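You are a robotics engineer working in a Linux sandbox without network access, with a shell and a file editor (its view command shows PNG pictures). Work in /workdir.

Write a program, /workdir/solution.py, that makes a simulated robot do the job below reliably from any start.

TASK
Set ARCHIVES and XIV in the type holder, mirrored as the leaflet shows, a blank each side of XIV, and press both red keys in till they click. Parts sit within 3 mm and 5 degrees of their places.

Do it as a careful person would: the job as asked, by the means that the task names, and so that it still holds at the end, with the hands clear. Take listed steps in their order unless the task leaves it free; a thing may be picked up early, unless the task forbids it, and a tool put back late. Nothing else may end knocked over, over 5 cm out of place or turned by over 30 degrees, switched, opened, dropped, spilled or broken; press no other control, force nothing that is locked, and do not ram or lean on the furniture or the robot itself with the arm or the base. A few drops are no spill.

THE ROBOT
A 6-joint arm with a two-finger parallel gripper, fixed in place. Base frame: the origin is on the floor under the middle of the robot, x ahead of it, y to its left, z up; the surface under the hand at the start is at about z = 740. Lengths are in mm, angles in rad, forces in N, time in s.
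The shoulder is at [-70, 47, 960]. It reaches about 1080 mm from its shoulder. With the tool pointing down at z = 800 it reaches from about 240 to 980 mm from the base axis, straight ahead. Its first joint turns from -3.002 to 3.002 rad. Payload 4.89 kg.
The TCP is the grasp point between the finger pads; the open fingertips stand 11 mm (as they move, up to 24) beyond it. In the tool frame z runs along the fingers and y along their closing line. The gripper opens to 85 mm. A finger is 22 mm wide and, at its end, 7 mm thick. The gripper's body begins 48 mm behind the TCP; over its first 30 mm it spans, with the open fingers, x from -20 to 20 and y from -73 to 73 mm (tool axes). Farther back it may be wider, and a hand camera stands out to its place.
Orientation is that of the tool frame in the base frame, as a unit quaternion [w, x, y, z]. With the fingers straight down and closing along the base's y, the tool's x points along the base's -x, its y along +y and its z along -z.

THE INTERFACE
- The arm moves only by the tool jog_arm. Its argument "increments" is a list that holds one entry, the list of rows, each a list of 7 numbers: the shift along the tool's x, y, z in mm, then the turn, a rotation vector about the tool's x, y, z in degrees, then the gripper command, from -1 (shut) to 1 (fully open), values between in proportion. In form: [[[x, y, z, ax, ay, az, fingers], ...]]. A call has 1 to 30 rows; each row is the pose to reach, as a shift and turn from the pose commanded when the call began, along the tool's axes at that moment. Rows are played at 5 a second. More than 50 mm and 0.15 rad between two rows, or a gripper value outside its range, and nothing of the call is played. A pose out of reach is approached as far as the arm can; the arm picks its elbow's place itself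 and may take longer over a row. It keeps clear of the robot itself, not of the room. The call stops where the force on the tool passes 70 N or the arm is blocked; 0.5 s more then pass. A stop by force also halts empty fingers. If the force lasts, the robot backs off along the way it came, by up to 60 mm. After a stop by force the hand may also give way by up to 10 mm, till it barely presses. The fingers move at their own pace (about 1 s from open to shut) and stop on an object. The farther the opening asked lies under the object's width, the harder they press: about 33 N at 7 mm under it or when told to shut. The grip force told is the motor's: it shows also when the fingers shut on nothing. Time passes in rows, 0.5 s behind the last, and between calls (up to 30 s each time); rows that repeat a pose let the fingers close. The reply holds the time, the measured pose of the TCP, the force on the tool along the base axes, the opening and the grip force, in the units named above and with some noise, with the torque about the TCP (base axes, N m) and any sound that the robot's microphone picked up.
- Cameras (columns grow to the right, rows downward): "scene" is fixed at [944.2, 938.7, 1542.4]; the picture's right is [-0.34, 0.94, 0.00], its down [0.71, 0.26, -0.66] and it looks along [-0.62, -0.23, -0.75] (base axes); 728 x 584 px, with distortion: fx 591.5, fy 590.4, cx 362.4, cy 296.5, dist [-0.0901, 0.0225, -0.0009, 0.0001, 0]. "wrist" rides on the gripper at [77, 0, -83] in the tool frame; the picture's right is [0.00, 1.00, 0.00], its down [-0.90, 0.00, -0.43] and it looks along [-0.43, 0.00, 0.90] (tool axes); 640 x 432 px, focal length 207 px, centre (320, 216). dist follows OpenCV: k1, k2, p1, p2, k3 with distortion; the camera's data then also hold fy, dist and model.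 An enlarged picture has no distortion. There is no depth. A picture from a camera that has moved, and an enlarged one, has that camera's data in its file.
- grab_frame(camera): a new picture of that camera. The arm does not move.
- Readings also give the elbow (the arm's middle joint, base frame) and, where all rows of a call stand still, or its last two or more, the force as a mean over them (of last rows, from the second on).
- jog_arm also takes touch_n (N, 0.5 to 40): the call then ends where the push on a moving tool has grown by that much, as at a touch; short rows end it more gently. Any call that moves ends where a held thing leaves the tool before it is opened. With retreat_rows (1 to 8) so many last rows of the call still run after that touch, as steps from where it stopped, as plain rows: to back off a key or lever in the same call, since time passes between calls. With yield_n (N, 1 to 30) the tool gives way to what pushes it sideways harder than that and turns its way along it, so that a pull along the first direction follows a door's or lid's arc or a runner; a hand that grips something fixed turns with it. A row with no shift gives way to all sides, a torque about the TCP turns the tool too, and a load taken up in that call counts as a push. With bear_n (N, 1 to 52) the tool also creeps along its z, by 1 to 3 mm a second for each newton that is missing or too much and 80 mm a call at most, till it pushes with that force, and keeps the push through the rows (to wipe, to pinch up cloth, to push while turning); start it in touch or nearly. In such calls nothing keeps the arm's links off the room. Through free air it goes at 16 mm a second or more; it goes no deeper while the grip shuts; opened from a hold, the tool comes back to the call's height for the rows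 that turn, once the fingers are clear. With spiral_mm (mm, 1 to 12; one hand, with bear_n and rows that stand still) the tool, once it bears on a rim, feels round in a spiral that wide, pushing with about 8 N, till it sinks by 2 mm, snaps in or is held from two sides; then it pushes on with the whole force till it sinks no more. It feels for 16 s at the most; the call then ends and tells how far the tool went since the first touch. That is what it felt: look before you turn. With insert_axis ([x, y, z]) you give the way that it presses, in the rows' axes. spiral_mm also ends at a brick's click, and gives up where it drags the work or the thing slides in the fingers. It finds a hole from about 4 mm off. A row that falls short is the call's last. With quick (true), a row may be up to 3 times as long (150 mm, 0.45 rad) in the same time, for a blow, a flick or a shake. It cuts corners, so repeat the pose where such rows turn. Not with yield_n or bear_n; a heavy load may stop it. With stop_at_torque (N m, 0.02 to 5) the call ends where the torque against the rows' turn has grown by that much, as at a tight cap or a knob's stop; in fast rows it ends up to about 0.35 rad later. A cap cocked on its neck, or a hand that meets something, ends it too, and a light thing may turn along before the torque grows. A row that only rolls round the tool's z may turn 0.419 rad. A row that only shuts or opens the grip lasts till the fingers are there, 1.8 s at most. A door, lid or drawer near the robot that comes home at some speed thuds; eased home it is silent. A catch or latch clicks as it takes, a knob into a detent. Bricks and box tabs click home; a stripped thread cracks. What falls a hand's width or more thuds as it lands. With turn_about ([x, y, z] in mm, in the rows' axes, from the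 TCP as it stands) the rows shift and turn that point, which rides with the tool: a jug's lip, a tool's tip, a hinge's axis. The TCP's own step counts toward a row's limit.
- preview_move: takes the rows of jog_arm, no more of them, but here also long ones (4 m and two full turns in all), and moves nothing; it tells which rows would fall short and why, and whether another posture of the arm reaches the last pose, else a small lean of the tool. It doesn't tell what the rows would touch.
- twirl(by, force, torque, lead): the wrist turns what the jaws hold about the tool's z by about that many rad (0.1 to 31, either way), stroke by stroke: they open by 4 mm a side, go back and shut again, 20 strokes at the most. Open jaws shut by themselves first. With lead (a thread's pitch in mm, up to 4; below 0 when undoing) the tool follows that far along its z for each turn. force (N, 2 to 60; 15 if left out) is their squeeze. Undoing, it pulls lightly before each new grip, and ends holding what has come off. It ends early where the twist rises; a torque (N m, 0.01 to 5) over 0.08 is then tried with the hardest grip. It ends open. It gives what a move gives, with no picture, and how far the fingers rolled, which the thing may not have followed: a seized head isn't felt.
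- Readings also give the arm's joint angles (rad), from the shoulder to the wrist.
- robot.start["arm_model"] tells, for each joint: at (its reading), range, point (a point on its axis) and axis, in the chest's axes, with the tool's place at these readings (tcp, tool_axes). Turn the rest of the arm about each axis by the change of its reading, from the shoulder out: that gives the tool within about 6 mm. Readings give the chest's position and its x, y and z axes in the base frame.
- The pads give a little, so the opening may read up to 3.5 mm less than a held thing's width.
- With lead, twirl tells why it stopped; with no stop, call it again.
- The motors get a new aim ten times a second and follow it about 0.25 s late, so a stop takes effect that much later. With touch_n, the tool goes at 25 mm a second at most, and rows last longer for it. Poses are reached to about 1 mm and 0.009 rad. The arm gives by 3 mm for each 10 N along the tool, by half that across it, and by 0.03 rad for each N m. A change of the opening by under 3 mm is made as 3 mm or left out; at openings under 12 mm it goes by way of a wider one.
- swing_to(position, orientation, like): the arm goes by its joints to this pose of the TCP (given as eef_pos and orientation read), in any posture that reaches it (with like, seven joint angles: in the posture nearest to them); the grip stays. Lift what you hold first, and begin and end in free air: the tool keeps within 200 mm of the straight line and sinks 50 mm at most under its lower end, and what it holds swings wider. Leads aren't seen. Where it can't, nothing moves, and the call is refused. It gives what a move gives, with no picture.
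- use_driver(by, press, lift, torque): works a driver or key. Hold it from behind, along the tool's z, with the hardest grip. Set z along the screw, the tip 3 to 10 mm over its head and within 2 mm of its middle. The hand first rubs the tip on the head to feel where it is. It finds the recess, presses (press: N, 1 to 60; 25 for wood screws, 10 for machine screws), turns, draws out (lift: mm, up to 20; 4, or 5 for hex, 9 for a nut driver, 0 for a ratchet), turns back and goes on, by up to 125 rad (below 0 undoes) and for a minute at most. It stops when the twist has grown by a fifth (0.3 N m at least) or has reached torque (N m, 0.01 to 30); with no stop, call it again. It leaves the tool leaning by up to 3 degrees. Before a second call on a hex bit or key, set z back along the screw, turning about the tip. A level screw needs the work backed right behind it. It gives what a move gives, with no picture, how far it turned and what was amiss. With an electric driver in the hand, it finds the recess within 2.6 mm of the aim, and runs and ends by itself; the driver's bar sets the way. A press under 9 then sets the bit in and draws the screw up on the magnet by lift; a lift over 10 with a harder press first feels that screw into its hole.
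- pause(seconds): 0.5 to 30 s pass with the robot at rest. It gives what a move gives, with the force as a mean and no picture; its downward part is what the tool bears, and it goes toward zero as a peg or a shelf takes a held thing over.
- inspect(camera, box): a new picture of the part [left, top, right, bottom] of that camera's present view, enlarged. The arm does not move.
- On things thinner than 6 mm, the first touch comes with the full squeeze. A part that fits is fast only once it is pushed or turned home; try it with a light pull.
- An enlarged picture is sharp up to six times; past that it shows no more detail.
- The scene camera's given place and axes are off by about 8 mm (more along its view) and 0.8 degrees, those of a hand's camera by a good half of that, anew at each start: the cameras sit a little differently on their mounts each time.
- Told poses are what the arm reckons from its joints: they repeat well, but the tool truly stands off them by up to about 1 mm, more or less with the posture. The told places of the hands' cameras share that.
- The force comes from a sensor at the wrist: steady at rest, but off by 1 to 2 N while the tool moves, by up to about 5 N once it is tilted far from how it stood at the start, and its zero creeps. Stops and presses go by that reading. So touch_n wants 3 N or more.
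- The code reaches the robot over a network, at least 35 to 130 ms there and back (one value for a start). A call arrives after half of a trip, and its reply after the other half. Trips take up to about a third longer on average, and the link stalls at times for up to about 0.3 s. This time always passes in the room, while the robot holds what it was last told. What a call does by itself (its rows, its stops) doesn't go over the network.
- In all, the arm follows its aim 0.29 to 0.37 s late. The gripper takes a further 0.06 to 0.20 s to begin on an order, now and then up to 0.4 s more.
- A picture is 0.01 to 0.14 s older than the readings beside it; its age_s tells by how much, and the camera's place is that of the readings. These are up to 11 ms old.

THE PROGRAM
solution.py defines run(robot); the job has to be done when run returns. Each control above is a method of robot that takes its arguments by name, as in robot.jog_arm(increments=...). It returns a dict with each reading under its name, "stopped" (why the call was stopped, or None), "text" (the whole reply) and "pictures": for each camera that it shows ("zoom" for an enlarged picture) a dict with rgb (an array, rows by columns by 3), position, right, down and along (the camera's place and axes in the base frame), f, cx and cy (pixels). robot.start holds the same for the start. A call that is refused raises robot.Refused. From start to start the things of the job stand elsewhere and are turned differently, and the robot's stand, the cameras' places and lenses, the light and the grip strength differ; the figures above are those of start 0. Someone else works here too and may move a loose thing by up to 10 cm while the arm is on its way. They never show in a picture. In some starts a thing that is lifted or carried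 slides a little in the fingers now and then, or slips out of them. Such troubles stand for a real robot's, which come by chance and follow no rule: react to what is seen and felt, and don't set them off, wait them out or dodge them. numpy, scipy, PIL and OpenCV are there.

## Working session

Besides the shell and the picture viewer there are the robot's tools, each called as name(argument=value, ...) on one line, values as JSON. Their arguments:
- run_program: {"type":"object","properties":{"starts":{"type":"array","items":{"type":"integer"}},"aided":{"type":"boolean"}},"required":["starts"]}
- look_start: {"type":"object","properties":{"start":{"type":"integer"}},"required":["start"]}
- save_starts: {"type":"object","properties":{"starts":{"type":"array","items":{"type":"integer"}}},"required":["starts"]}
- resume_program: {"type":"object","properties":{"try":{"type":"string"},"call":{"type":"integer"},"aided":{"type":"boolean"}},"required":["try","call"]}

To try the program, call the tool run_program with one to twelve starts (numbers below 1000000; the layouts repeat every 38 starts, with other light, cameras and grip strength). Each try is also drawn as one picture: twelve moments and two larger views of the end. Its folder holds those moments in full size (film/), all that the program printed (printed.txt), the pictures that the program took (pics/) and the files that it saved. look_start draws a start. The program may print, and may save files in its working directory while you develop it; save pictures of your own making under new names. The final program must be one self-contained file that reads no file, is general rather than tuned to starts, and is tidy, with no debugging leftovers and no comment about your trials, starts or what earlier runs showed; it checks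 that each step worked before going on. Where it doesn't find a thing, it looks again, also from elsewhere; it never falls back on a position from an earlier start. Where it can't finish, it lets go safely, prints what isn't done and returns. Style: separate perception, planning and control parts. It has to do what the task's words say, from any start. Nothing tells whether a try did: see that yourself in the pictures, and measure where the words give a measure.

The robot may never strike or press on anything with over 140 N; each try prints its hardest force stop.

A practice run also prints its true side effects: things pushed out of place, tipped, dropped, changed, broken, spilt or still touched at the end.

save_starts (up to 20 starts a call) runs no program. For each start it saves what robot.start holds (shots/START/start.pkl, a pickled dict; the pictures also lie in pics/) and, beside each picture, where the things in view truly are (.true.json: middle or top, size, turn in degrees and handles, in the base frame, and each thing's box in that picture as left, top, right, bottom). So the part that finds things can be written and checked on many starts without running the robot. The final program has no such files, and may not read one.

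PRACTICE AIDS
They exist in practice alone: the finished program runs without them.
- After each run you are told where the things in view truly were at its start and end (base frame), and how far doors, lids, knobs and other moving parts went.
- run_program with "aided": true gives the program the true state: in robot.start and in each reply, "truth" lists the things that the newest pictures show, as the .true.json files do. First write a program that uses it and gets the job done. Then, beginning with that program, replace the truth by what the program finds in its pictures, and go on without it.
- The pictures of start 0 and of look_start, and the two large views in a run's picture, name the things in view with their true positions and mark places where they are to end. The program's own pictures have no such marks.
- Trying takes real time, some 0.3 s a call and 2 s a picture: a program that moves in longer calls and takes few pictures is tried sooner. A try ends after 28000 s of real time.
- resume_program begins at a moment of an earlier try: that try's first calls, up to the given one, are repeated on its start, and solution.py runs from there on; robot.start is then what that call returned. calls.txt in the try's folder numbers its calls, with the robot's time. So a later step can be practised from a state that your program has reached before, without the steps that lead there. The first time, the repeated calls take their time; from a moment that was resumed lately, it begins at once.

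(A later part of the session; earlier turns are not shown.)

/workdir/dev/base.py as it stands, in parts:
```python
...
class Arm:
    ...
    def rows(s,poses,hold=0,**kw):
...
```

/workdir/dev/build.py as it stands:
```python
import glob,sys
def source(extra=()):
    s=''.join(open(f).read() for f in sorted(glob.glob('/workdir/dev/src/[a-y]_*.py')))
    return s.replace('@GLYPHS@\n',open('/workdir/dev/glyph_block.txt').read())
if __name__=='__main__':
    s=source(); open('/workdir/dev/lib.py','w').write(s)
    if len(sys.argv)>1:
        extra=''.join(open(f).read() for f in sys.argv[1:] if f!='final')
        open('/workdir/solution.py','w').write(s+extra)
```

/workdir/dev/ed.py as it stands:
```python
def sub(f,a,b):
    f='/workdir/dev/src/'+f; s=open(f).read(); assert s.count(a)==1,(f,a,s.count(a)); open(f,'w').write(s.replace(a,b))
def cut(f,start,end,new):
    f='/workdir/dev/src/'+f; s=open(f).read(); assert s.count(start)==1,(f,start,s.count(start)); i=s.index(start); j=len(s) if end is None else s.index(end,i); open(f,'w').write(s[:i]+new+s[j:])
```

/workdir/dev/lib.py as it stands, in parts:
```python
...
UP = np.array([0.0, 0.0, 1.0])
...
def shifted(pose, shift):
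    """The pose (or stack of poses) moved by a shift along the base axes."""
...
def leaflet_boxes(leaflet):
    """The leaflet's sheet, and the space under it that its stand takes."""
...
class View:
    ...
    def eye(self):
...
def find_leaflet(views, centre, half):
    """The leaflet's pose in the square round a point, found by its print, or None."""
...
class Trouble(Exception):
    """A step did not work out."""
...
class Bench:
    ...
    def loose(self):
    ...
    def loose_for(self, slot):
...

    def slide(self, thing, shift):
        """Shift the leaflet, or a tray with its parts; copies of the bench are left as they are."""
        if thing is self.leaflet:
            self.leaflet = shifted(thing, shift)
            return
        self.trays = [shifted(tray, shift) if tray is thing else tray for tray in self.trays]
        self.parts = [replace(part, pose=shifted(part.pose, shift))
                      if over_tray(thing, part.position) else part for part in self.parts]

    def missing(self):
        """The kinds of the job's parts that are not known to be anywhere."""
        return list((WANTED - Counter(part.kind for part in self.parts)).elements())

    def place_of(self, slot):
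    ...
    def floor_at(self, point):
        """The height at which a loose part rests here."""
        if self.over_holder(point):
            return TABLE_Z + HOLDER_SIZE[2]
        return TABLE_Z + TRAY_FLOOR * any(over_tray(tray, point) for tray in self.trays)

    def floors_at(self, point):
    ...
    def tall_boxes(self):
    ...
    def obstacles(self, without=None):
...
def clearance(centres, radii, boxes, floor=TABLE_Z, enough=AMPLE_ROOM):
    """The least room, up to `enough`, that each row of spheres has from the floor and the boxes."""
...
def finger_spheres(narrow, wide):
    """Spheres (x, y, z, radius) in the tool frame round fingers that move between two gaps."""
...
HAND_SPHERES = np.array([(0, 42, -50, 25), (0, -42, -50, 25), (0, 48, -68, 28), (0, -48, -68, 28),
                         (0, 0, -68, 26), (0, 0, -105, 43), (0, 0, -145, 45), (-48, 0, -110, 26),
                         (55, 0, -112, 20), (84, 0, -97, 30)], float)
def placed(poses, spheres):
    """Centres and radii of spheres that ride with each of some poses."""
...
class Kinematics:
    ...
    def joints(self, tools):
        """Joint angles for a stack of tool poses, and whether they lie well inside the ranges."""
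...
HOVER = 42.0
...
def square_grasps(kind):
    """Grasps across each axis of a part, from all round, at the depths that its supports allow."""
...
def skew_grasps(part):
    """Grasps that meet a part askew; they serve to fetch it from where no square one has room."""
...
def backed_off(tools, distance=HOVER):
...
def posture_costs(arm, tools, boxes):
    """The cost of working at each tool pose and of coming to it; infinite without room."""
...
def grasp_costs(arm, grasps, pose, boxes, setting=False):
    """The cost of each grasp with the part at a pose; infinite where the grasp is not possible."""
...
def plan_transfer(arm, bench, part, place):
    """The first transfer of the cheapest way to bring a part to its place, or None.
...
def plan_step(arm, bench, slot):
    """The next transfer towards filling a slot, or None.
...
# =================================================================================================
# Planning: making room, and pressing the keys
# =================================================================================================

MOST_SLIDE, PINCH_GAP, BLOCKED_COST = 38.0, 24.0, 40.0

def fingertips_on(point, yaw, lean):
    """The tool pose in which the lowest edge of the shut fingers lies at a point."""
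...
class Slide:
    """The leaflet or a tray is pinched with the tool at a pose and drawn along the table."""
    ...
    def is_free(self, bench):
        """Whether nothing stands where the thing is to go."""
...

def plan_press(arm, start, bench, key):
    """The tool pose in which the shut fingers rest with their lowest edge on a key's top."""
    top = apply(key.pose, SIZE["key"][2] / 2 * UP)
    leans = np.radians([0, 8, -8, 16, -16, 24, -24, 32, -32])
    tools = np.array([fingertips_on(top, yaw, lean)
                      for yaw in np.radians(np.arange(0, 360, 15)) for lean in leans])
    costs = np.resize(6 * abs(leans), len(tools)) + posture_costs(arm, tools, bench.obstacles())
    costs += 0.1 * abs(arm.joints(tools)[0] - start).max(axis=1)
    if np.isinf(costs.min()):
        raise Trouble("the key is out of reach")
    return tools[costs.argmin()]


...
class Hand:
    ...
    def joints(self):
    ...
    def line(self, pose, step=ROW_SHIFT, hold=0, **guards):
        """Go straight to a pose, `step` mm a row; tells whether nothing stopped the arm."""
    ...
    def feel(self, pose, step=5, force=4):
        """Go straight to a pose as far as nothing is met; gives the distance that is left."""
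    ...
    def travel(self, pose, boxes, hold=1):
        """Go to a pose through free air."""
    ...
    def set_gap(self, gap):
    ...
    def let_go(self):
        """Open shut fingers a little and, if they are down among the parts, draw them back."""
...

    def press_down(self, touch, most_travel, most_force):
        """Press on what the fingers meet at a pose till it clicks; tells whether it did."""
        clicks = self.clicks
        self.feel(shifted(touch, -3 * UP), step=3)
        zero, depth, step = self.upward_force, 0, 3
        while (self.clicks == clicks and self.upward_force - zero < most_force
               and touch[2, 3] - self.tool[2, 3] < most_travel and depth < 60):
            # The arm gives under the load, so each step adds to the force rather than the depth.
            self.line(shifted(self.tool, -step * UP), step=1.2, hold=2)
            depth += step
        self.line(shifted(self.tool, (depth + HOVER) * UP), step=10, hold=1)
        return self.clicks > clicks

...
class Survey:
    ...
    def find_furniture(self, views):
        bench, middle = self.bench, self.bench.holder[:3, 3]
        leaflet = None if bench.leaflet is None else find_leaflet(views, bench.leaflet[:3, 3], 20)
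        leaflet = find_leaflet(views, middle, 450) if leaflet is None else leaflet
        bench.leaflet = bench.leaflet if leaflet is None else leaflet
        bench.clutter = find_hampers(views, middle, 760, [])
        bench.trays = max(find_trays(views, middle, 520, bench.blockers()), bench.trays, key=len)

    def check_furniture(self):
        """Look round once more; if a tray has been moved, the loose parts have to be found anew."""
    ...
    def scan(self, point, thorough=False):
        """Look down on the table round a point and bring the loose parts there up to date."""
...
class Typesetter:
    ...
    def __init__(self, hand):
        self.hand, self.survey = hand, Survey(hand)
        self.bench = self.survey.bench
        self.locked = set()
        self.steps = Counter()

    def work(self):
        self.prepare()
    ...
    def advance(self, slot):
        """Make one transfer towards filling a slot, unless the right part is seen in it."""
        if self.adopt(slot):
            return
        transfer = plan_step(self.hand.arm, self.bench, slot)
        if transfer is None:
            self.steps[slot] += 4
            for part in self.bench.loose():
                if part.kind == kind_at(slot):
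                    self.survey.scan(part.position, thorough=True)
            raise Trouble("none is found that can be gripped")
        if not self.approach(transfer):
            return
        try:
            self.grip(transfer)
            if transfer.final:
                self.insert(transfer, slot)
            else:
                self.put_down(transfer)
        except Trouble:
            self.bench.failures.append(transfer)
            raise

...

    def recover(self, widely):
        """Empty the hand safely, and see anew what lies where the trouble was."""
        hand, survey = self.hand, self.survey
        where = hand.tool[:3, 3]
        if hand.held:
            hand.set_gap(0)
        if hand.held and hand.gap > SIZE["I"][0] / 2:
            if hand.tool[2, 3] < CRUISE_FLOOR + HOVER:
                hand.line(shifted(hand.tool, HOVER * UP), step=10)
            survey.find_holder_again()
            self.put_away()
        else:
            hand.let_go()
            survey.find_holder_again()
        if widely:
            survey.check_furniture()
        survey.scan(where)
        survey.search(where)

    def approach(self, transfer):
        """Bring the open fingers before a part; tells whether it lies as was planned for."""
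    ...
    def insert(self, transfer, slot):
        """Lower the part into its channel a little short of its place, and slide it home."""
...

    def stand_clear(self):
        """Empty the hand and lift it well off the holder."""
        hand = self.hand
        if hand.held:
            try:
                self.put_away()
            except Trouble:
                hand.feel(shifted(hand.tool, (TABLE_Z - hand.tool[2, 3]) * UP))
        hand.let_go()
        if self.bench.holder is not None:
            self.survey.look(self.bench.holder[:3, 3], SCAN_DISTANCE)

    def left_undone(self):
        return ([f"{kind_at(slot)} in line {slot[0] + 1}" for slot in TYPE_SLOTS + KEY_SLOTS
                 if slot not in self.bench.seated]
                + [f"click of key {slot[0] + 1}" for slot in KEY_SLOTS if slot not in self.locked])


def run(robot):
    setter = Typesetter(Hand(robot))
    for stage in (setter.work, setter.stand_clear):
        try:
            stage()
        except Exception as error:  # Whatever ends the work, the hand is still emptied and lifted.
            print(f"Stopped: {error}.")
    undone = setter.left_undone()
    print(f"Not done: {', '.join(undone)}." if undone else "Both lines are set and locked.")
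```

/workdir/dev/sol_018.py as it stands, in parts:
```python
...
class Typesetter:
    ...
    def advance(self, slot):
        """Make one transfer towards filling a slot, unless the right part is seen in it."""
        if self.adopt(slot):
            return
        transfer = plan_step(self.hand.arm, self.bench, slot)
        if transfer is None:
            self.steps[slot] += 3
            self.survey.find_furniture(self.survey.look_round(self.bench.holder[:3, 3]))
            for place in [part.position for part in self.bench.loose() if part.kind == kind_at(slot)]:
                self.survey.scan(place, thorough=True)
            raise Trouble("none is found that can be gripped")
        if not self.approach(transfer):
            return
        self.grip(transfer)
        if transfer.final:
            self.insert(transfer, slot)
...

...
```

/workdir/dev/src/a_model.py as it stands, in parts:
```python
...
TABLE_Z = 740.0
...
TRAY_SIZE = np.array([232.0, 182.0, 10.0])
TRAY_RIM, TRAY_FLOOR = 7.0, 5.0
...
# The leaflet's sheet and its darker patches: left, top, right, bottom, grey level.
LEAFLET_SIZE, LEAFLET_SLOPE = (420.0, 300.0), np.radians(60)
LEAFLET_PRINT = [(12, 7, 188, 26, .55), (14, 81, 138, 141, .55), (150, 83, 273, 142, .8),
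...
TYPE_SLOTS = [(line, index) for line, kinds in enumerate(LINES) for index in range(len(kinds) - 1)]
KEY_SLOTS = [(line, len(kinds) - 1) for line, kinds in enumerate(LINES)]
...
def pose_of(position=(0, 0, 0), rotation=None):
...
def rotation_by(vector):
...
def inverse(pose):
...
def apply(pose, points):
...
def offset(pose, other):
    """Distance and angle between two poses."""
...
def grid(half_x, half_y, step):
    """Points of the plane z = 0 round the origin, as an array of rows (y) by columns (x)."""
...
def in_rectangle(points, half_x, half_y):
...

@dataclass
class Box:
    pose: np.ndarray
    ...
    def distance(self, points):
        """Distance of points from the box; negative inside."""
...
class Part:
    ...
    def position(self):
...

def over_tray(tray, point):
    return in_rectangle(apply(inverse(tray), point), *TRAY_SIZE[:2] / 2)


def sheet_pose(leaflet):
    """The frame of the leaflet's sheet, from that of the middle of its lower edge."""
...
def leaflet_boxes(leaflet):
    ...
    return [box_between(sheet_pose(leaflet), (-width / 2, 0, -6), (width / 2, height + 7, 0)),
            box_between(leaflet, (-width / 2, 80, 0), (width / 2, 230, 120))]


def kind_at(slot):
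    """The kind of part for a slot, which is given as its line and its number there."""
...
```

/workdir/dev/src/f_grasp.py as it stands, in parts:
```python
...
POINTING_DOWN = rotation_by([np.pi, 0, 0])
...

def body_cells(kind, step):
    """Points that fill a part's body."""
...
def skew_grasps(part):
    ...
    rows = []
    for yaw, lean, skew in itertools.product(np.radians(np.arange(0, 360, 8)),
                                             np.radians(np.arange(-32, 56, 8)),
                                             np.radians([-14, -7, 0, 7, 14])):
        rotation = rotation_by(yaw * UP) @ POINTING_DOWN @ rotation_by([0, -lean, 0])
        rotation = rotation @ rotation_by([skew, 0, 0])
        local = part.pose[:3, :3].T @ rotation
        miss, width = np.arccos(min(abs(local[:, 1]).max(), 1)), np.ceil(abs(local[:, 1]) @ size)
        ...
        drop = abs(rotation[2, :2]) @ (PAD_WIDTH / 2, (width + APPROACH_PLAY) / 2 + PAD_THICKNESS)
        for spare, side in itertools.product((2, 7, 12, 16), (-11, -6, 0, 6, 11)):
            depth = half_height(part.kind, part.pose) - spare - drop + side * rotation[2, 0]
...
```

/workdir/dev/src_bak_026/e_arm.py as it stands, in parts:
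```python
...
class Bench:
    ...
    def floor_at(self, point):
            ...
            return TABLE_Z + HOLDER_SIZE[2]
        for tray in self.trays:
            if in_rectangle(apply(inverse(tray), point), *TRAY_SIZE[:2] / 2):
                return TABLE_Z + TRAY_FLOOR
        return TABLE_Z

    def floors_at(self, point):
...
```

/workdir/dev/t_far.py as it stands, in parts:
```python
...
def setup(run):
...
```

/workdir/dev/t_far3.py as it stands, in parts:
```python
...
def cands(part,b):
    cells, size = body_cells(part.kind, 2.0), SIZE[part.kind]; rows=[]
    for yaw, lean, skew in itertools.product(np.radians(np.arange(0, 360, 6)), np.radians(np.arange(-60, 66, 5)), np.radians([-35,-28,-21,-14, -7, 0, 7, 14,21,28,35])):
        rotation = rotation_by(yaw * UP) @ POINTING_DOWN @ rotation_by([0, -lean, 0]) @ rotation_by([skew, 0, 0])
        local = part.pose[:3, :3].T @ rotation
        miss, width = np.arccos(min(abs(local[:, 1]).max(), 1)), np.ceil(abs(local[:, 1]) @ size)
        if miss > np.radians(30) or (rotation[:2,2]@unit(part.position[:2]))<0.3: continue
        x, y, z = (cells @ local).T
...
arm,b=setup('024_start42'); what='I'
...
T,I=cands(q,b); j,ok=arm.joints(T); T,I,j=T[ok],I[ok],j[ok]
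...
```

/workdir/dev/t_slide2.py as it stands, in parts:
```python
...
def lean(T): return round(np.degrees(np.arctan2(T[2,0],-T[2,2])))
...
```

```bash
cd /workdir/dev && cat > t_far4.py <<'EOF'
exec(open('t_far3.py').read().split("h=np.concatenate")[0])
import lib
S3=[arm.joints(S)[0] for S in (T,backed_off(T),shifted(T,HOVER*UP))]
room=lambda L: np.min([np.concatenate([arm.room(x,L) for x in np.array_split(J,20)]) for J in S3],axis=0)
for narrow in (0,8):
  lib.HAND_SPHERES[2:4,1]=(48-narrow,narrow-48); lib.HAND_SPHERES[0:2,1]=(42-narrow/2,narrow/2-42)
  h=room(b.clutter)
  for d in ((0,38),(-20,38),(-60,40),(-120,40),(-120,50),(-160,50),(-160,60)):
    a=room(leaflet_boxes(shifted(b.leaflet,(*d,0))))
    print('narrow',narrow,d,Slide('leaflet',b.leaflet,np.array([*d,0.])).is_free(b))
    for lim,hold in ((17,.12),(28,.12),(28,.2)):
        m=(I[:,3]<lim)&(I[:,6]>hold)
        i=np.flatnonzero(m)[np.minimum(a,h)[m].argmax()]
        print('    lim',lim,'hold',hold,I[i],j[i],'leaflet/table %.0f hamper %.0f'%(a[i],h[i]))
EOF
python3 t_far4.py
```

```text
I [724.22 790.4  751.5 ]
narrow 0 (0, 38) True
    lim 17 hold 0.12 [ 66.   -60.     7.    16.01   4.    14.     0.16  20.  ] [0.6  1.47 0.61 3.01 0.98 2.82] leaflet/table -7 hamper -7
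    lim 28 hold 0.12 [ 66.   -40.     0.    21.7    0.    11.     0.19  21.  ] [0.67 1.39 0.53 2.56 1.27 2.76] leaflet/table 3 hamper -3
    lim 28 hold 0.2 [ 60.   -60.    14.    16.97   4.    11.     0.23  22.  ] [0.59 1.48 0.59 3.   0.94 2.87] leaflet/table 1 hamper -9
narrow 0 (-20, 38) True
    lim 17 hold 0.12 [ 72.   -60.     0.    15.7    0.    11.     0.13  19.  ] [0.61 1.44 0.66 3.05 1.02 2.78] leaflet/table 3 hamper -2
    lim 28 hold 0.12 [ 60.   -40.     0.    27.7    0.    11.     0.19  23.  ] [0.69 1.38 0.55 2.6  1.34 2.86] leaflet/table 1 hamper 4
    lim 28 hold 0.2 [ 60.   -60.    14.    16.97   4.    11.     0.23  22.  ] [0.59 1.48 0.59 3.   0.94 2.87] leaflet/table 4 hamper -9
narrow 0 (-60, 40) True
    lim 17 hold 0.12 [ 72.   -60.     0.    15.7    0.    11.     0.13  19.  ] [0.61 1.44 0.66 3.05 1.02 2.78] leaflet/table 9 hamper -2
    lim 28 hold 0.12 [ 60.   -50.     0.    27.7    0.    11.     0.16  23.  ] [0.67 1.37 0.69 2.9  1.29 2.89] leaflet/table 7 hamper 11
    lim 28 hold 0.2 [ 60.   -60.    14.    16.97   4.    11.     0.23  22.  ] [0.59 1.48 0.59 3.   0.94 2.87] leaflet/table 4 hamper -9
narrow 0 (-120, 40) True
    lim 17 hold 0.12 [ 72.   -60.     0.    15.7    0.    11.     0.13  19.  ] [0.61 1.44 0.66 3.05 1.02 2.78] leaflet/table 9 hamper -2
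    lim 28 hold 0.12 [ 60.   -50.     0.    27.7    0.    11.     0.16  23.  ] [0.67 1.37 0.69 2.9  1.29 2.89] leaflet/table 6 hamper 11
    lim 28 hold 0.2 [ 60.   -60.    14.    16.97   4.    11.     0.23  22.  ] [0.59 1.48 0.59 3.   0.94 2.87] leaflet/table 4 hamper -9
narrow 0 (-120, 50) True
    lim 17 hold 0.12 [ 72.   -60.     0.    15.7    0.    11.     0.13  19.  ] [0.61 1.44 0.66 3.05 1.02 2.78] leaflet/table 9 hamper -2
    lim 28 hold 0.12 [ 60.   -55.     0.    27.7    0.    11.     0.13  23.  ] [0.66 1.39 0.72 3.04 1.26 2.91] leaflet/table 14 hamper 14
    lim 28 hold 0.2 [  6.   -35.    21.    26.6    0.    11.     0.24  34.  ] [ 0.74  1.39  0.55  2.64  1.6  -2.63] leaflet/table -3 hamper 15
narrow 0 (-160, 50) True
    lim 17 hold 0.12 [ 72.   -60.     0.    15.7    0.    11.     0.13  19.  ] [0.61 1.44 0.66 3.05 1.02 2.78] leaflet/table 9 hamper -2
    lim 28 hold 0.12 [ 60.   -55.     0.    27.7    0.    11.     0.13  23.  ] [0.66 1.39 0.72 3.04 1.26 2.91] leaflet/table 13 hamper 14
    lim 28 hold 0.2 [  6.   -35.    21.    26.6    0.    11.     0.24  34.  ] [ 0.74  1.39  0.55  2.64  1.6  -2.63] leaflet/table -4 hamper 15
narrow 0 (-160, 60) False
    lim 17 hold 0.12 [ 72.   -60.     0.    15.7    0.    11.     0.13  19.  ] [0.61 1.44 0.66 3.05 1.02 2.78] leaflet/table 9 hamper -2
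    lim 28 hold 0.12 [ 60.   -55.     0.    27.7    0.    11.     0.13  23.  ] [0.66 1.39 0.72 3.04 1.26 2.91] leaflet/table 15 hamper 14
    lim 28 hold 0.2 [  6.   -35.    21.    26.6    0.    11.     0.24  34.  ] [ 0.74  1.39  0.55  2.64  1.6  -2.63] leaflet/table 6 hamper 15
narrow 8 (0, 38) True
    lim 17 hold 0.12 [ 60.   -60.    14.    16.97   0.    11.     0.18  22.  ] [0.59 1.47 0.62 3.01 0.94 2.86] leaflet/table -0 hamper -1
    lim 28 hold 0.12 [ 66.   -40.     0.    21.7    0.    11.     0.19  21.  ] [0.67 1.39 0.53 2.56 1.27 2.76] leaflet/table 3 hamper 4
    lim 28 hold 0.2 [ 60.   -60.    14.    16.97   4.    11.     0.23  22.  ] [0.59 1.48 0.59 3.   0.94 2.87] leaflet/table 1 hamper -1
narrow 8 (-20, 38) True
    lim 17 hold 0.12 [258.    45.     7.    15.46   0.   -14.     0.12  21.  ] [ 0.65  1.38  0.6   2.7   1.2  -0.52] leaflet/table 6 hamper 4
    lim 28 hold 0.12 [258.    45.     7.    15.46   0.   -14.     0.12  21.  ] [ 0.65  1.38  0.6   2.7   1.2  -0.52] leaflet/table 6 hamper 4
    lim 28 hold 0.2 [ 60.   -60.    14.    16.97   4.    11.     0.23  22.  ] [0.59 1.48 0.59 3.   0.94 2.87] leaflet/table 4 hamper -1
narrow 8 (-60, 40) True
    lim 17 hold 0.12 [ 72.   -60.     0.    15.7    0.    11.     0.13  19.  ] [0.61 1.44 0.66 3.05 1.02 2.78] leaflet/table 9 hamper 5
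    lim 28 hold 0.12 [ 66.   -55.     0.    21.7    0.    11.     0.14  21.  ] [0.64 1.4  0.7  2.99 1.16 2.83] leaflet/table 9 hamper 11
    lim 28 hold 0.2 [ 60.   -60.    14.    16.97   4.    11.     0.23  22.  ] [0.59 1.48 0.59 3.   0.94 2.87] leaflet/table 4 hamper -1
narrow 8 (-120, 40) True
    lim 17 hold 0.12 [ 72.   -60.     0.    15.7    0.    11.     0.13  19.  ] [0.61 1.44 0.66 3.05 1.02 2.78] leaflet/table 9 hamper 5
    lim 28 hold 0.12 [ 66.   -50.     0.    21.7    0.    11.     0.16  21.  ] [0.65 1.38 0.67 2.86 1.19 2.8 ] leaflet/table 10 hamper 9
    lim 28 hold 0.2 [ 60.   -60.    14.    16.97   4.    11.     0.23  22.  ] [0.59 1.48 0.59 3.   0.94 2.87] leaflet/table 4 hamper -1
narrow 8 (-120, 50) True
    lim 17 hold 0.12 [ 72.   -60.     0.    15.7    0.    11.     0.13  19.  ] [0.61 1.44 0.66 3.05 1.02 2.78] leaflet/table 9 hamper 5
    lim 28 hold 0.12 [ 60.   -50.     0.    27.7    0.    11.     0.16  23.  ] [0.67 1.37 0.69 2.9  1.29 2.89] leaflet/table 15 hamper 15
    lim 28 hold 0.2 [ 60.   -60.    14.    16.97   4.    11.     0.23  22.  ] [0.59 1.48 0.59 3.   0.94 2.87] leaflet/table 4 hamper -1
narrow 8 (-160, 50) True
    lim 17 hold 0.12 [ 72.   -60.     0.    15.7    0.    11.     0.13  19.  ] [0.61 1.44 0.66 3.05 1.02 2.78] leaflet/table 9 hamper 5
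    lim 28 hold 0.12 [ 60.   -50.     0.    27.7    0.    11.     0.16  23.  ] [0.67 1.37 0.69 2.9  1.29 2.89] leaflet/table 15 hamper 15
    lim 28 hold 0.2 [ 60.   -60.    14.    16.97   4.    11.     0.23  22.  ] [0.59 1.48 0.59 3.   0.94 2.87] leaflet/table 4 hamper -1
narrow 8 (-160, 60) False
    lim 17 hold 0.12 [ 72.   -60.     0.    15.7    0.    11.     0.13  19.  ] [0.61 1.44 0.66 3.05 1.02 2.78] leaflet/table 9 hamper 5
    lim 28 hold 0.12 [ 60.   -55.     0.    27.7    0.    11.     0.13  23.  ] [0.66 1.39 0.72 3.04 1.26 2.91] leaflet/table 15 hamper 15
    lim 28 hold 0.2 [  6.   -35.    21.    26.6    0.    11.     0.24  34.  ] [ 0.74  1.39  0.55  2.64  1.6  -2.63] leaflet/table 6 hamper 15
```

```bash
cd /workdir/dev && cat > t_far5.py <<'EOF'
from t_far import *
arm,b=setup('024_start42'); what='I'
q=max([p for p in b.parts if p.kind==what],key=lambda p:p.position[0])
b.parts=[p for p in b.parts if p is q or p.kind not in 'ARCH']; b.slide(b.leaflet,np.array([-130,45,0.]))
g=skew_grasps(q); T=q.pose@g.tools; lean=np.degrees(np.arctan2(T[:,2,0],-T[:,2,2])); j,ok=arm.joints(T); yaw=np.degrees(np.arctan2(T[:,1,0],T[:,0,0]))%360
m=np.flatnonzero(ok&(lean>30)&(j[:,0]<.72)); boxes=b.obstacles(without=q); rows=[]
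for i in m:
    f=clearance(*placed(T[i][None],finger_spheres(g.widths[i],g.widths[i]+7)),boxes,enough=2.)[0]
    r=[(arm.room(arm.joints(S[None])[0],leaflet_boxes(b.leaflet))[0],arm.room(arm.joints(S[None])[0],b.clutter)[0],arm.room(arm.joints(S[None])[0],boxes)[0]) for S in (T[i],backed_off(T[i]),shifted(T[i],HOVER*UP))]
    rows.append((np.min(r),f,yaw[i],lean[i],T[i,2,1],g.costs[i],*np.min(r,axis=0)))
print('room finger yaw lean yz cost leaf hamper all')
for r in sorted(rows)[::-1][:14]: print(np.array(r))
print([np.array(r) for r in sorted(rows)[::-1] if r[1]>0][:3])
EOF
python3 t_far5.py
```

```text
room finger yaw lean yz cost leaf hamper all
[-4.24 -3.02 64.   32.    0.    8.15  1.48 -1.22 -4.24]
[-4.76 -4.13 88.   32.78  0.21  8.17  6.25 -1.09 -4.76]
[-5.13 -3.91 72.   32.19  0.1   6.7  -0.89  0.97 -5.13]
[-5.77 -2.13 88.   32.78  0.21  8.63 -1.52  0.07 -5.77]
[-6.07 -3.57 88.   32.78  0.21  5.97 -0.59 -2.37 -6.07]
[-6.71 -3.17 64.   32.    0.    5.82 -2.48 -2.67 -6.71]
[-7.76 -3.43 72.   32.19  0.1   7.84 -3.52  0.84 -7.76]
[-8.29 -4.3  80.   32.78  0.21  6.5  -4.06  4.43 -8.29]
[-9.26 -2.63 96.   32.78  0.21  8.79  5.19 -5.12 -9.26]
[-9.42 -2.64 80.   32.78  0.21  8.97 -5.18  5.99 -9.42]
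[-9.49 -3.83 88.   32.78  0.21  6.07 -5.29 -3.43 -9.49]
[-10.24  -3.43  80.    32.19   0.1    6.99  -1.17  -6.45 -10.24]
[-10.35  -3.57  80.    32.19   0.1    6.01   1.13  -7.18 -10.35]
[-11.37  -4.47  72.    32.19   0.1    5.64  -7.16  -1.79 -11.37]
[]
```

```bash
cd /workdir/dev && cat > /tmp/e3.py <<'EOF'
import sys; sys.path.insert(0,'/workdir/dev')
from ed import *
sub('f_grasp.py','''    for yaw, lean, skew in itertools.product(np.radians(np.arange(0, 360, 8)),
                                             np.radians(np.arange(-32, 56, 8)),
                                             np.radians([-14, -7, 0, 7, 14])):
        rotation = rotation_by(yaw * UP) @ POINTING_DOWN @ rotation_by([0, -lean, 0])
        rotation = rotation @ rotation_by([skew, 0, 0])
''','''    for yaw, lean, skew in itertools.product(np.radians(np.arange(0, 360, 6)),
                                             np.radians(np.arange(-30, 55, 7)),
                                             np.radians([-14, -7, 0, 7, 14])):
        rotation = leaning(yaw, lean) @ rotation_by([skew, 0, 0])
''')
sub('f_grasp.py','''def body_cells(kind, step):''','''def leaning(yaw, lean):
    """The rotation of a tool that points down but for a lean, which lifts the camera's side."""
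    return rotation_by(yaw * UP) @ POINTING_DOWN @ rotation_by([0, lean, 0])


def body_cells(kind, step):''')
sub('f_grasp.py','''    rotation = rotation_by(yaw * UP) @ POINTING_DOWN @ rotation_by([0, -lean, 0])
    edge =''','''    rotation = leaning(yaw, lean)
    edge =''')
sub('f_grasp.py','(2, 7, 12, 16), (-11, -6, 0, 6, 11))','(2, 6, 9, 12, 16), (-11, -6, 0, 6, 11))')
EOF
python3 /tmp/e3.py; grep -n "leaning" src/*.py | head -20; python3 build.py; python3 t_far5.py; time python3 t_slide2.py
```

```text
src/d_parts.py:182:def leaning_fits(flat, views, blockers):
src/d_parts.py:197:        leaning = max((fit for flat in fits[:8] for fit in leaning_fits(flat, views, blockers)),
src/d_parts.py:199:        best = leaning if leaning.share > best.share + 0.12 else best
src/f_grasp.py:28:def leaning(yaw, lean):
src/f_grasp.py:78:        rotation = leaning(yaw, lean) @ rotation_by([skew, 0, 0])
src/f_grasp.py:315:    rotation = leaning(yaw, lean)
room finger yaw lean yz cost leaf hamper all
[ 8.05 -3.54 60.   47.    0.    7.09 12.21 11.83  8.05]
[ 6.02  1.   60.   47.    0.    9.25 11.54  9.02  6.02]
[ 5.99 -3.71 66.   47.21  0.08  9.79 10.12 14.41  5.99]
[ 5.8  -3.21 60.   47.    0.    6.53  9.97  9.48  5.8 ]
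[ 5.62 -4.25 60.   54.    0.    8.02  9.84 15.    5.62]
[ 5.28 -4.26 66.   40.21  0.09  8.29  9.38 12.29  5.28]
[ 5.01 -4.12 72.   47.21  0.08  9.38 15.    8.01  5.01]
[ 4.7  -4.2  78.   47.86  0.16  6.81  8.88  9.81  4.7 ]
[ 4.58 -2.   72.   54.2   0.07  8.38 10.3   7.58  4.58]
[ 4.33 -3.   60.   40.    0.    6.42  8.95  7.33  4.33]
[ 3.84 -3.54 60.   54.    0.    6.99  8.06 13.49  3.84]
[ 3.78 -3.71 66.   54.    0.    7.71 14.08  6.78  3.78]
[ 3.78 -3.47 78.   47.86  0.16  7.72  7.96  9.23  3.78]
[ 3.56 -2.   66.   47.21  0.08  8.01  7.72 12.54  3.56]
[array([ 6.02,  1.  , 60.  , 47.  ,  0.  ,  9.25, 11.54,  9.02,  6.02]), array([ 1.23,  1.  , 60.  , 40.  ,  0.  ,  9.25,  6.7 ,  4.23,  1.23]), array([-2.52,  0.83, 60.  , 54.2 , -0.07,  7.62, 13.67,  0.48, -2.52])]
I 0   -  /  -    |   -  /  -    |   -  /  -    |   -  /  -    |   -  /  -    |   -  /  -    |   -  /  -   
I 20   -  /  -    |   -  /  -    |   -  /  -    |   -  /  -    |   -  /  -    |   -  /  -    |   -  /  -   
I 35   -  / 31.8  |   -  / 33.0  |   -  / 33.9  |   -  / 34.8  |   -  / 36.0  |   -  / 37.2  |   -  / 23.9 
I 50   -  / 14.0  |   -  / 14.0  |   -  / 14.0  |   -  / 14.0  |   -  / 14.0  |   -  / 14.0  |   -  / 14.0 
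R 0   -  /  -    |   -  / 24.3  |   8.4/ 10.9  |   2.0/  7.2  |   2.0/  6.4  |   2.0/  6.0  |   2.0/  6.0 
R 20   -  /  -    |   -  / 10.3  |   7.6/  6.7  |   1.7/  5.6  |   1.2/  5.6  |   1.2/  5.6  |   1.2/  5.6 
R 35   -  / 21.7  |  25.9/  7.9  |   2.3/  6.1  |   1.1/  5.3  |   1.1/  5.3  |   1.1/  5.2  |   1.1/  5.2 
R 50   -  / 13.2X |  13.1/  7.4X |   1.6/  5.3X |   1.0/  5.1X |   1.0/  5.1X |   1.0/  5.1X |   1.0/  5.1X
H 0   4.1/  9.7  |   1.9/  6.7  |   1.9/  6.2  |   1.9/  6.1  |   1.9/  6.1  |   1.9/  6.1  |   1.9/  6.1 
H 20   3.5/  7.3  |   1.2/  5.5  |   1.2/  5.5  |   1.2/  5.5  |   1.1/  5.5  |   1.1/  5.5  |   1.1/  5.5 
H 35   2.2/  7.2  |   1.1/  5.3  |   1.1/  5.3  |   1.1/  5.3  |   1.1/  5.3  |   1.1/  5.3  |   1.1/  5.3 
H 50   4.3/  6.6X |   1.1/  5.3X |   1.1/  5.3X |   1.1/  5.3X |   1.1/  5.3X |   1.1/  5.3X |   1.1/  5.3X
real	0m15.532s
user	0m22.838s
sys	0m0.917s
```

```bash
cd /workdir/dev && cat > /tmp/e4.py <<'EOF'
import sys; sys.path.insert(0,'/workdir/dev')
from ed import *
cut('e_arm.py','    def slide(self, thing, shift):','    def missing(self):','')
sub('f_grasp.py','def leaning(yaw, lean):','def leaning_tool(yaw, lean):')
sub('f_grasp.py','rotation = leaning(yaw, lean) @','rotation = leaning_tool(yaw, lean) @')
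sub('f_grasp.py','rotation = leaning(yaw, lean)\n','rotation = leaning_tool(yaw, lean)\n')
sub('f_grasp.py','Planning: making room, and pressing the keys','Planning: moving the leaflet aside, and pressing the keys')
sub('f_grasp.py','MOST_SLIDE, PINCH_GAP, BLOCKED_COST = 38.0, 24.0, 40.0','PINCH_GAP, PINCH_DEPTH = 26.0, 20.0')
cut('f_grasp.py','@dataclass\nclass Slide:','def plan_press(','''def leaflet_can_go(bench, target):
    """Whether nothing stands on the leaflet's straight way to a pose."""
    foot = grid(LEAFLET_SIZE[0] / 2, LEAFLET_FOOT / 2, 5) + (0, LEAFLET_FOOT / 2, 5)
    way = np.linspace(apply(bench.leaflet, foot), apply(target, foot), 8)
    return all(box.distance(way).min() >= min(box.distance(way[0]).min(), 5)
               for box in replace(bench, leaflet=None).obstacles())


def plan_leaflet_place(arm, bench, home, slot):
    """A pose for the leaflet that lets the arm bring a part to a slot, or None.

    At its home the leaflet stands by the table's edge, so it only goes sideways and forward.
    """
    places = [home @ pose_of((aside, -forward, 0))
              for aside in (0, 50, -50, 100, -100, 160, -160) for forward in range(0, 61, 10)]
    places = [place for place in places if leaflet_can_go(bench, place)]
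    options = []
    for part in bench.loose_for(slot):
        for grasps in (square_grasps(part.kind), skew_grasps(part)):
            for place in places:
                boxes = replace(bench, leaflet=place).obstacles(without=part)
                cost = (grasps.costs + grasp_costs(arm, grasps, part.pose, boxes)).min()
                options.append((cost + offset(place, home)[0] / 100, part, place))
    for cost, part, place in sorted(options, key=lambda option: option[0])[:5]:
        if np.isfinite(cost) and plan_transfer(arm, replace(bench, leaflet=place), part,
                                               bench.place_of(slot)):
            return place
    return None


def plan_pinch(arm, bench, target):
    """The tool pose, in the leaflet's frame, for carrying it to a target by its top edge."""
    edge = sheet_pose(np.eye(4)) @ pose_of((0, LEAFLET_SIZE[1] + 6 - PINCH_DEPTH, -2),
                                           rotation_by([-np.pi / 2, 0, 0]))
    leans = np.radians([0, 15, -15, 30, -30])
    pinches = np.array([edge @ fingertips_on(np.zeros(3), yaw, lean)
                        for yaw in (0, np.pi) for lean in leans])
    costs = np.resize(4 * abs(leans), len(pinches))
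    for place in (bench.leaflet, target):
        costs += posture_costs(arm, place @ pinches, replace(bench, leaflet=place).obstacles())
    if np.isinf(costs.min()):
        raise Trouble("the leaflet is out of reach")
    return pinches[costs.argmin()]


''')
sub('a_model.py','LEAFLET_SIZE, LEAFLET_SLOPE = (420.0, 300.0), np.radians(60)','LEAFLET_SIZE, LEAFLET_SLOPE, LEAFLET_FOOT = (420.0, 300.0), np.radians(60), 230.0')
sub('a_model.py','(width / 2, 230, 120)','(width / 2, LEAFLET_FOOT, 120)')
sub('a_model.py','''def over_tray(tray, point):
    return in_rectangle(apply(inverse(tray), point), *TRAY_SIZE[:2] / 2)


''','')
sub('e_arm.py','''        return TABLE_Z + TRAY_FLOOR * any(over_tray(tray, point) for tray in self.trays)
''','''        for tray in self.trays:
            if in_rectangle(apply(inverse(tray), point), *TRAY_SIZE[:2] / 2):
                return TABLE_Z + TRAY_FLOOR
        return TABLE_Z
''')
sub('h_survey.py','''        leaflet = None if bench.leaflet is None else find_leaflet(views, bench.leaflet[:3, 3], 20)
''','''        leaflet = None if bench.leaflet is None else find_leaflet(views, bench.leaflet[:3, 3], 180)
''')
sub('g_control.py','''    def press_down(self''','''    def shift_by_edge(self, pinch, end):
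        """Pinch the edge of a light thing, carry it just off the table to a pose, and let it go."""
        if self.feel(pinch) < 2.5:
            self.set_gap(0)
            self.line(shifted(self.tool, 4 * UP), step=2)
            self.line(shifted(end, 4 * UP), step=5, hold=1, touch_n=12)
            self.line(shifted(self.tool, -4 * UP), step=2, hold=1, touch_n=5)
            self.set_gap(PINCH_GAP)
        self.line(backed_off(self.tool), step=10, hold=1)

    def press_down(self''')
sub('i_job.py','''            self.steps[slot] += 4
            for part in self.bench.loose():
                if part.kind == kind_at(slot):
                    self.survey.scan(part.position, thorough=True)
            raise Trouble("none is found that can be gripped")
        if not self.approach(transfer):
''','''            self.steps[slot] += 3
            self.make_room(slot)
            return
        if not self.approach(transfer):
''')
sub('i_job.py','''    def recover(self, widely):''','''    def make_room(self, slot):
        """Look again at the parts for a slot; if none can be gripped, move the leaflet aside."""
        arm, bench, place = self.hand.arm, self.bench, None
        self.survey.check_furniture()
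        for part in bench.loose_for(slot):
            self.survey.scan(part.position, thorough=True)
        if plan_step(arm, bench, slot):
            return
        if bench.leaflet is not None:
            home = bench.leaflet if self.leaflet_home is None else self.leaflet_home
            place = plan_leaflet_place(arm, bench, home, slot)
        if place is None:
            raise Trouble("none is found that can be gripped")
        self.leaflet_home = home
        self.move_leaflet(place)

    def move_leaflet(self, target):
        hand, bench = self.hand, self.bench
        pinch = plan_pinch(hand.arm, bench, target)
        hand.gap_asked = PINCH_GAP
        hand.travel(backed_off(bench.leaflet @ pinch), bench.obstacles(), hold=2)
        start = hand.tool
        hand.shift_by_edge(bench.leaflet @ pinch, target @ pinch)
        bench.leaflet = shifted(bench.leaflet, (hand.tool - start)[:3, 3] * (1, 1, 0))
        self.survey.check_furniture()

    def leaflet_is_away(self):
        return self.leaflet_home is not None and offset(self.bench.leaflet, self.leaflet_home)[0] > 15

    def put_leaflet_back(self):
        for _ in range(3):
            if self.leaflet_is_away():
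                self.survey.check_furniture()
                self.move_leaflet(self.leaflet_home)

    def recover(self, widely):''')
sub('i_job.py','''        self.steps = Counter()
''','''        self.steps = Counter()
        self.leaflet_home = None
''')
sub('i_job.py','''    def stand_clear(self):
        """Empty the hand and lift it well off the holder."""
        hand = self.hand
''','''    def empty_hand(self):
        hand = self.hand
''')
sub('i_job.py','''        hand.let_go()
        if self.bench.holder is not None:
''','''        hand.let_go()

    def stand_clear(self):
        if self.bench.holder is not None:
''')
sub('i_job.py','''                + [f"click of key {slot[0] + 1}" for slot in KEY_SLOTS if slot not in self.locked])
''','''                + [f"click of key {slot[0] + 1}" for slot in KEY_SLOTS if slot not in self.locked]
                + ["putting the leaflet back"] * self.leaflet_is_away())
''')
sub('i_job.py','for stage in (setter.work, setter.stand_clear):','for stage in (setter.work, setter.empty_hand, setter.put_leaflet_back, setter.stand_clear):')
sub('i_job.py','''        return self.leaflet_home is not None and offset(self.bench.leaflet, self.leaflet_home)[0] > 15
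''','''        home = self.leaflet_home
        return home is not None and bool(offset(self.bench.leaflet, home)[0] > 15)
''')
EOF
python3 /tmp/e4.py && python3 build.py && awk 'length>100{print FILENAME":"FNR}' src/*.py; cat > t_slide.py <<'EOF'
from t_far import *
import lib
def lean(T): return round(np.degrees(np.arctan2(T[2,0],-T[2,2])))
def play(arm,b):
    home=b.leaflet; out=[]
    for slot in TYPE_SLOTS+KEY_SLOTS:
        txt=kind_at(slot)
        for _ in range(6):
            p=plan_step(arm,b,slot)
            if p is None:
                t0=time.time(); s=plan_leaflet_place(arm,b,home,slot)
                if s is None: txt+=' FAIL'; break
                pin=plan_pinch(arm,b,s); T=b.leaflet@pin; b.leaflet=s
                print('slide',s[:3,3]-home[:3,3],'tool',T[:3,3],'z',T[:3,2],'%.0fs'%(time.time()-t0)); continue
            room=lambda T: arm.room(arm.joints(T[None])[0],b.tall_boxes())[0]; r=(room(p.part.pose@p.grasp),room(p.target@p.grasp))
            txt+=' (%s%s%d>%d r%.0f,%.0f c%.0f)'%(p.part.kind if p.part.kind!=kind_at(slot) else '','' if p.square else 'SKEW ',lean(p.part.pose@p.grasp),lean(p.target@p.grasp),*r,p.cost)
            p.part.pose=p.target
            if p.final: p.part.pose=b.place_of(slot); b.seated[slot]=p.part; break
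        out.append(txt)
    print('; '.join(out))
if __name__=='__main__':
    for run in ('024_start26','024_start42'):
        print(run); play(*setup(run))
EOF
time python3 t_slide.py
```

```text
024_start26
slide [-160.44   48.58    0.  ] tool [ 495.8   371.66 1007.66] z [-0.    0.5  -0.87] 12s
A (SKEW 26>26 r5,15 c30) (0>0 r15,15 c1); R (28>28 r15,15 c8) (0>0 r15,15 c2); C (0>0 r15,15 c2); H (28>28 r15,15 c8) (0>0 r15,15 c1); I (-10>-10 r15,15 c9) (0>0 r15,15 c3); V (0>0 r15,15 c1); E (10>10 r15,15 c2); S (10>10 r14,15 c7); blank (0>0 r15,15 c1); X (10>10 r15,15 c2); I (20>20 r15,15 c9) (0>0 r15,15 c3); V (10>10 r15,15 c3); blank (0>0 r15,15 c1); key (0>0 r15,15 c2); key (-10>-10 r15,15 c17) (-35>55 r15,15 c11) (0>0 r15,15 c2)
024_start42
slide [-99.59  50.82   0.  ] tool [ 342.01  412.69 1007.66] z [ 0.    0.5  -0.87] 9s
A (20>20 r14,15 c9) (10>10 r15,15 c2); R (-20>-20 r13,15 c12) (10>10 r15,15 c2); C (0>0 r15,15 c2); H (45>45 r14,15 c11) (0>0 r15,15 c1); I (0>0 r15,15 c3); V (0>0 r15,15 c1); E (35>35 r15,15 c6); S (0>0 r15,15 c2); blank (0>0 r15,15 c1); X (0>0 r15,15 c1); I (SKEW 47>47 r9,15 c23) (0>0 r15,15 c3); V (10>10 r15,15 c2); blank (0>0 r15,15 c1); key (-35>55 r15,15 c11) (0>0 r15,15 c2); key (0>0 r15,15 c17) (-35>55 r15,15 c11) (0>0 r15,15 c2)
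real	2m31.521s
user	3m14.101s
sys	0m0.762s
```

```bash
cd /workdir/dev; ls; wc -l src/*.py; cat build.py; cmp sol_023.py ../solution.py && echo same
```

```text
__pycache__
base.py
bench.pkl
bench_all.pkl
build.py
cal.pkl
chroma.py
ed.py
glyph_block.txt
glyphs.pkl
glyphs.py
he0.npy
ihe.pkl
inhand.pkl
leaf.png
leaf.py
lib.py
m.png
m2.png
meas.py
meas2.py
mont.py
mounts.pkl
n_e2.py
n_edge.py
n_p.py
probe_all.pkl
sol_018.py
sol_023.py
src
src_bak_022
src_bak_026
src_old
t_H.py
t_all_bench.py
t_bench.py
t_c.py
t_cal.py
t_cal2.py
t_cal3.py
t_cal4.py
t_cal5.py
t_col.py
t_ends.py
t_ex.py
t_far.py
t_far2.py
t_far3.py
t_far4.py
t_far5.py
t_glyph.py
t_h.py
t_i.py
t_ih.py
t_ihe.py
t_ihr.py
t_ihs.py
t_leaf.py
t_leaf2.py
t_leaf3.py
t_leaf4.py
t_leaf5.py
t_like.py
t_low.py
t_parts.py
t_plan.py
t_probe.py
t_probe2.py
t_probe3.py
t_prof.py
t_scene.py
t_slide.py
t_slide2.py
t_slide3.py
t_stats.py
t_steel.py
t_v.py
t_why.py
t_why2.py
t_why3.py
t_why4.py
util.py
x_data.py
x_drop.py
x_leaf.py
x_leaf2.py
x_leaf3.py
x_log.py
x_loose.py
x_over.py
x_prep.py
x_probe.py
x_trace.py
   274 src/a_model.py
   310 src/b_view.py
   168 src/c_scene.py
   296 src/d_parts.py
   280 src/e_arm.py
   375 src/f_grasp.py
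   149 src/g_control.py
   270 src/h_survey.py
   317 src/i_job.py
  2439 total
import glob,sys
def source(extra=()):
    s=''.join(open(f).read() for f in sorted(glob.glob('/workdir/dev/src/[a-y]_*.py')))
    return s.replace('@GLYPHS@\n',open('/workdir/dev/glyph_block.txt').read())
if __name__=='__main__':
    s=source(); open('/workdir/dev/lib.py','w').write(s)
    if len(sys.argv)>1:
        extra=''.join(open(f).read() for f in sys.argv[1:] if f!='final')
        open('/workdir/solution.py','w').write(s+extra)
same
```

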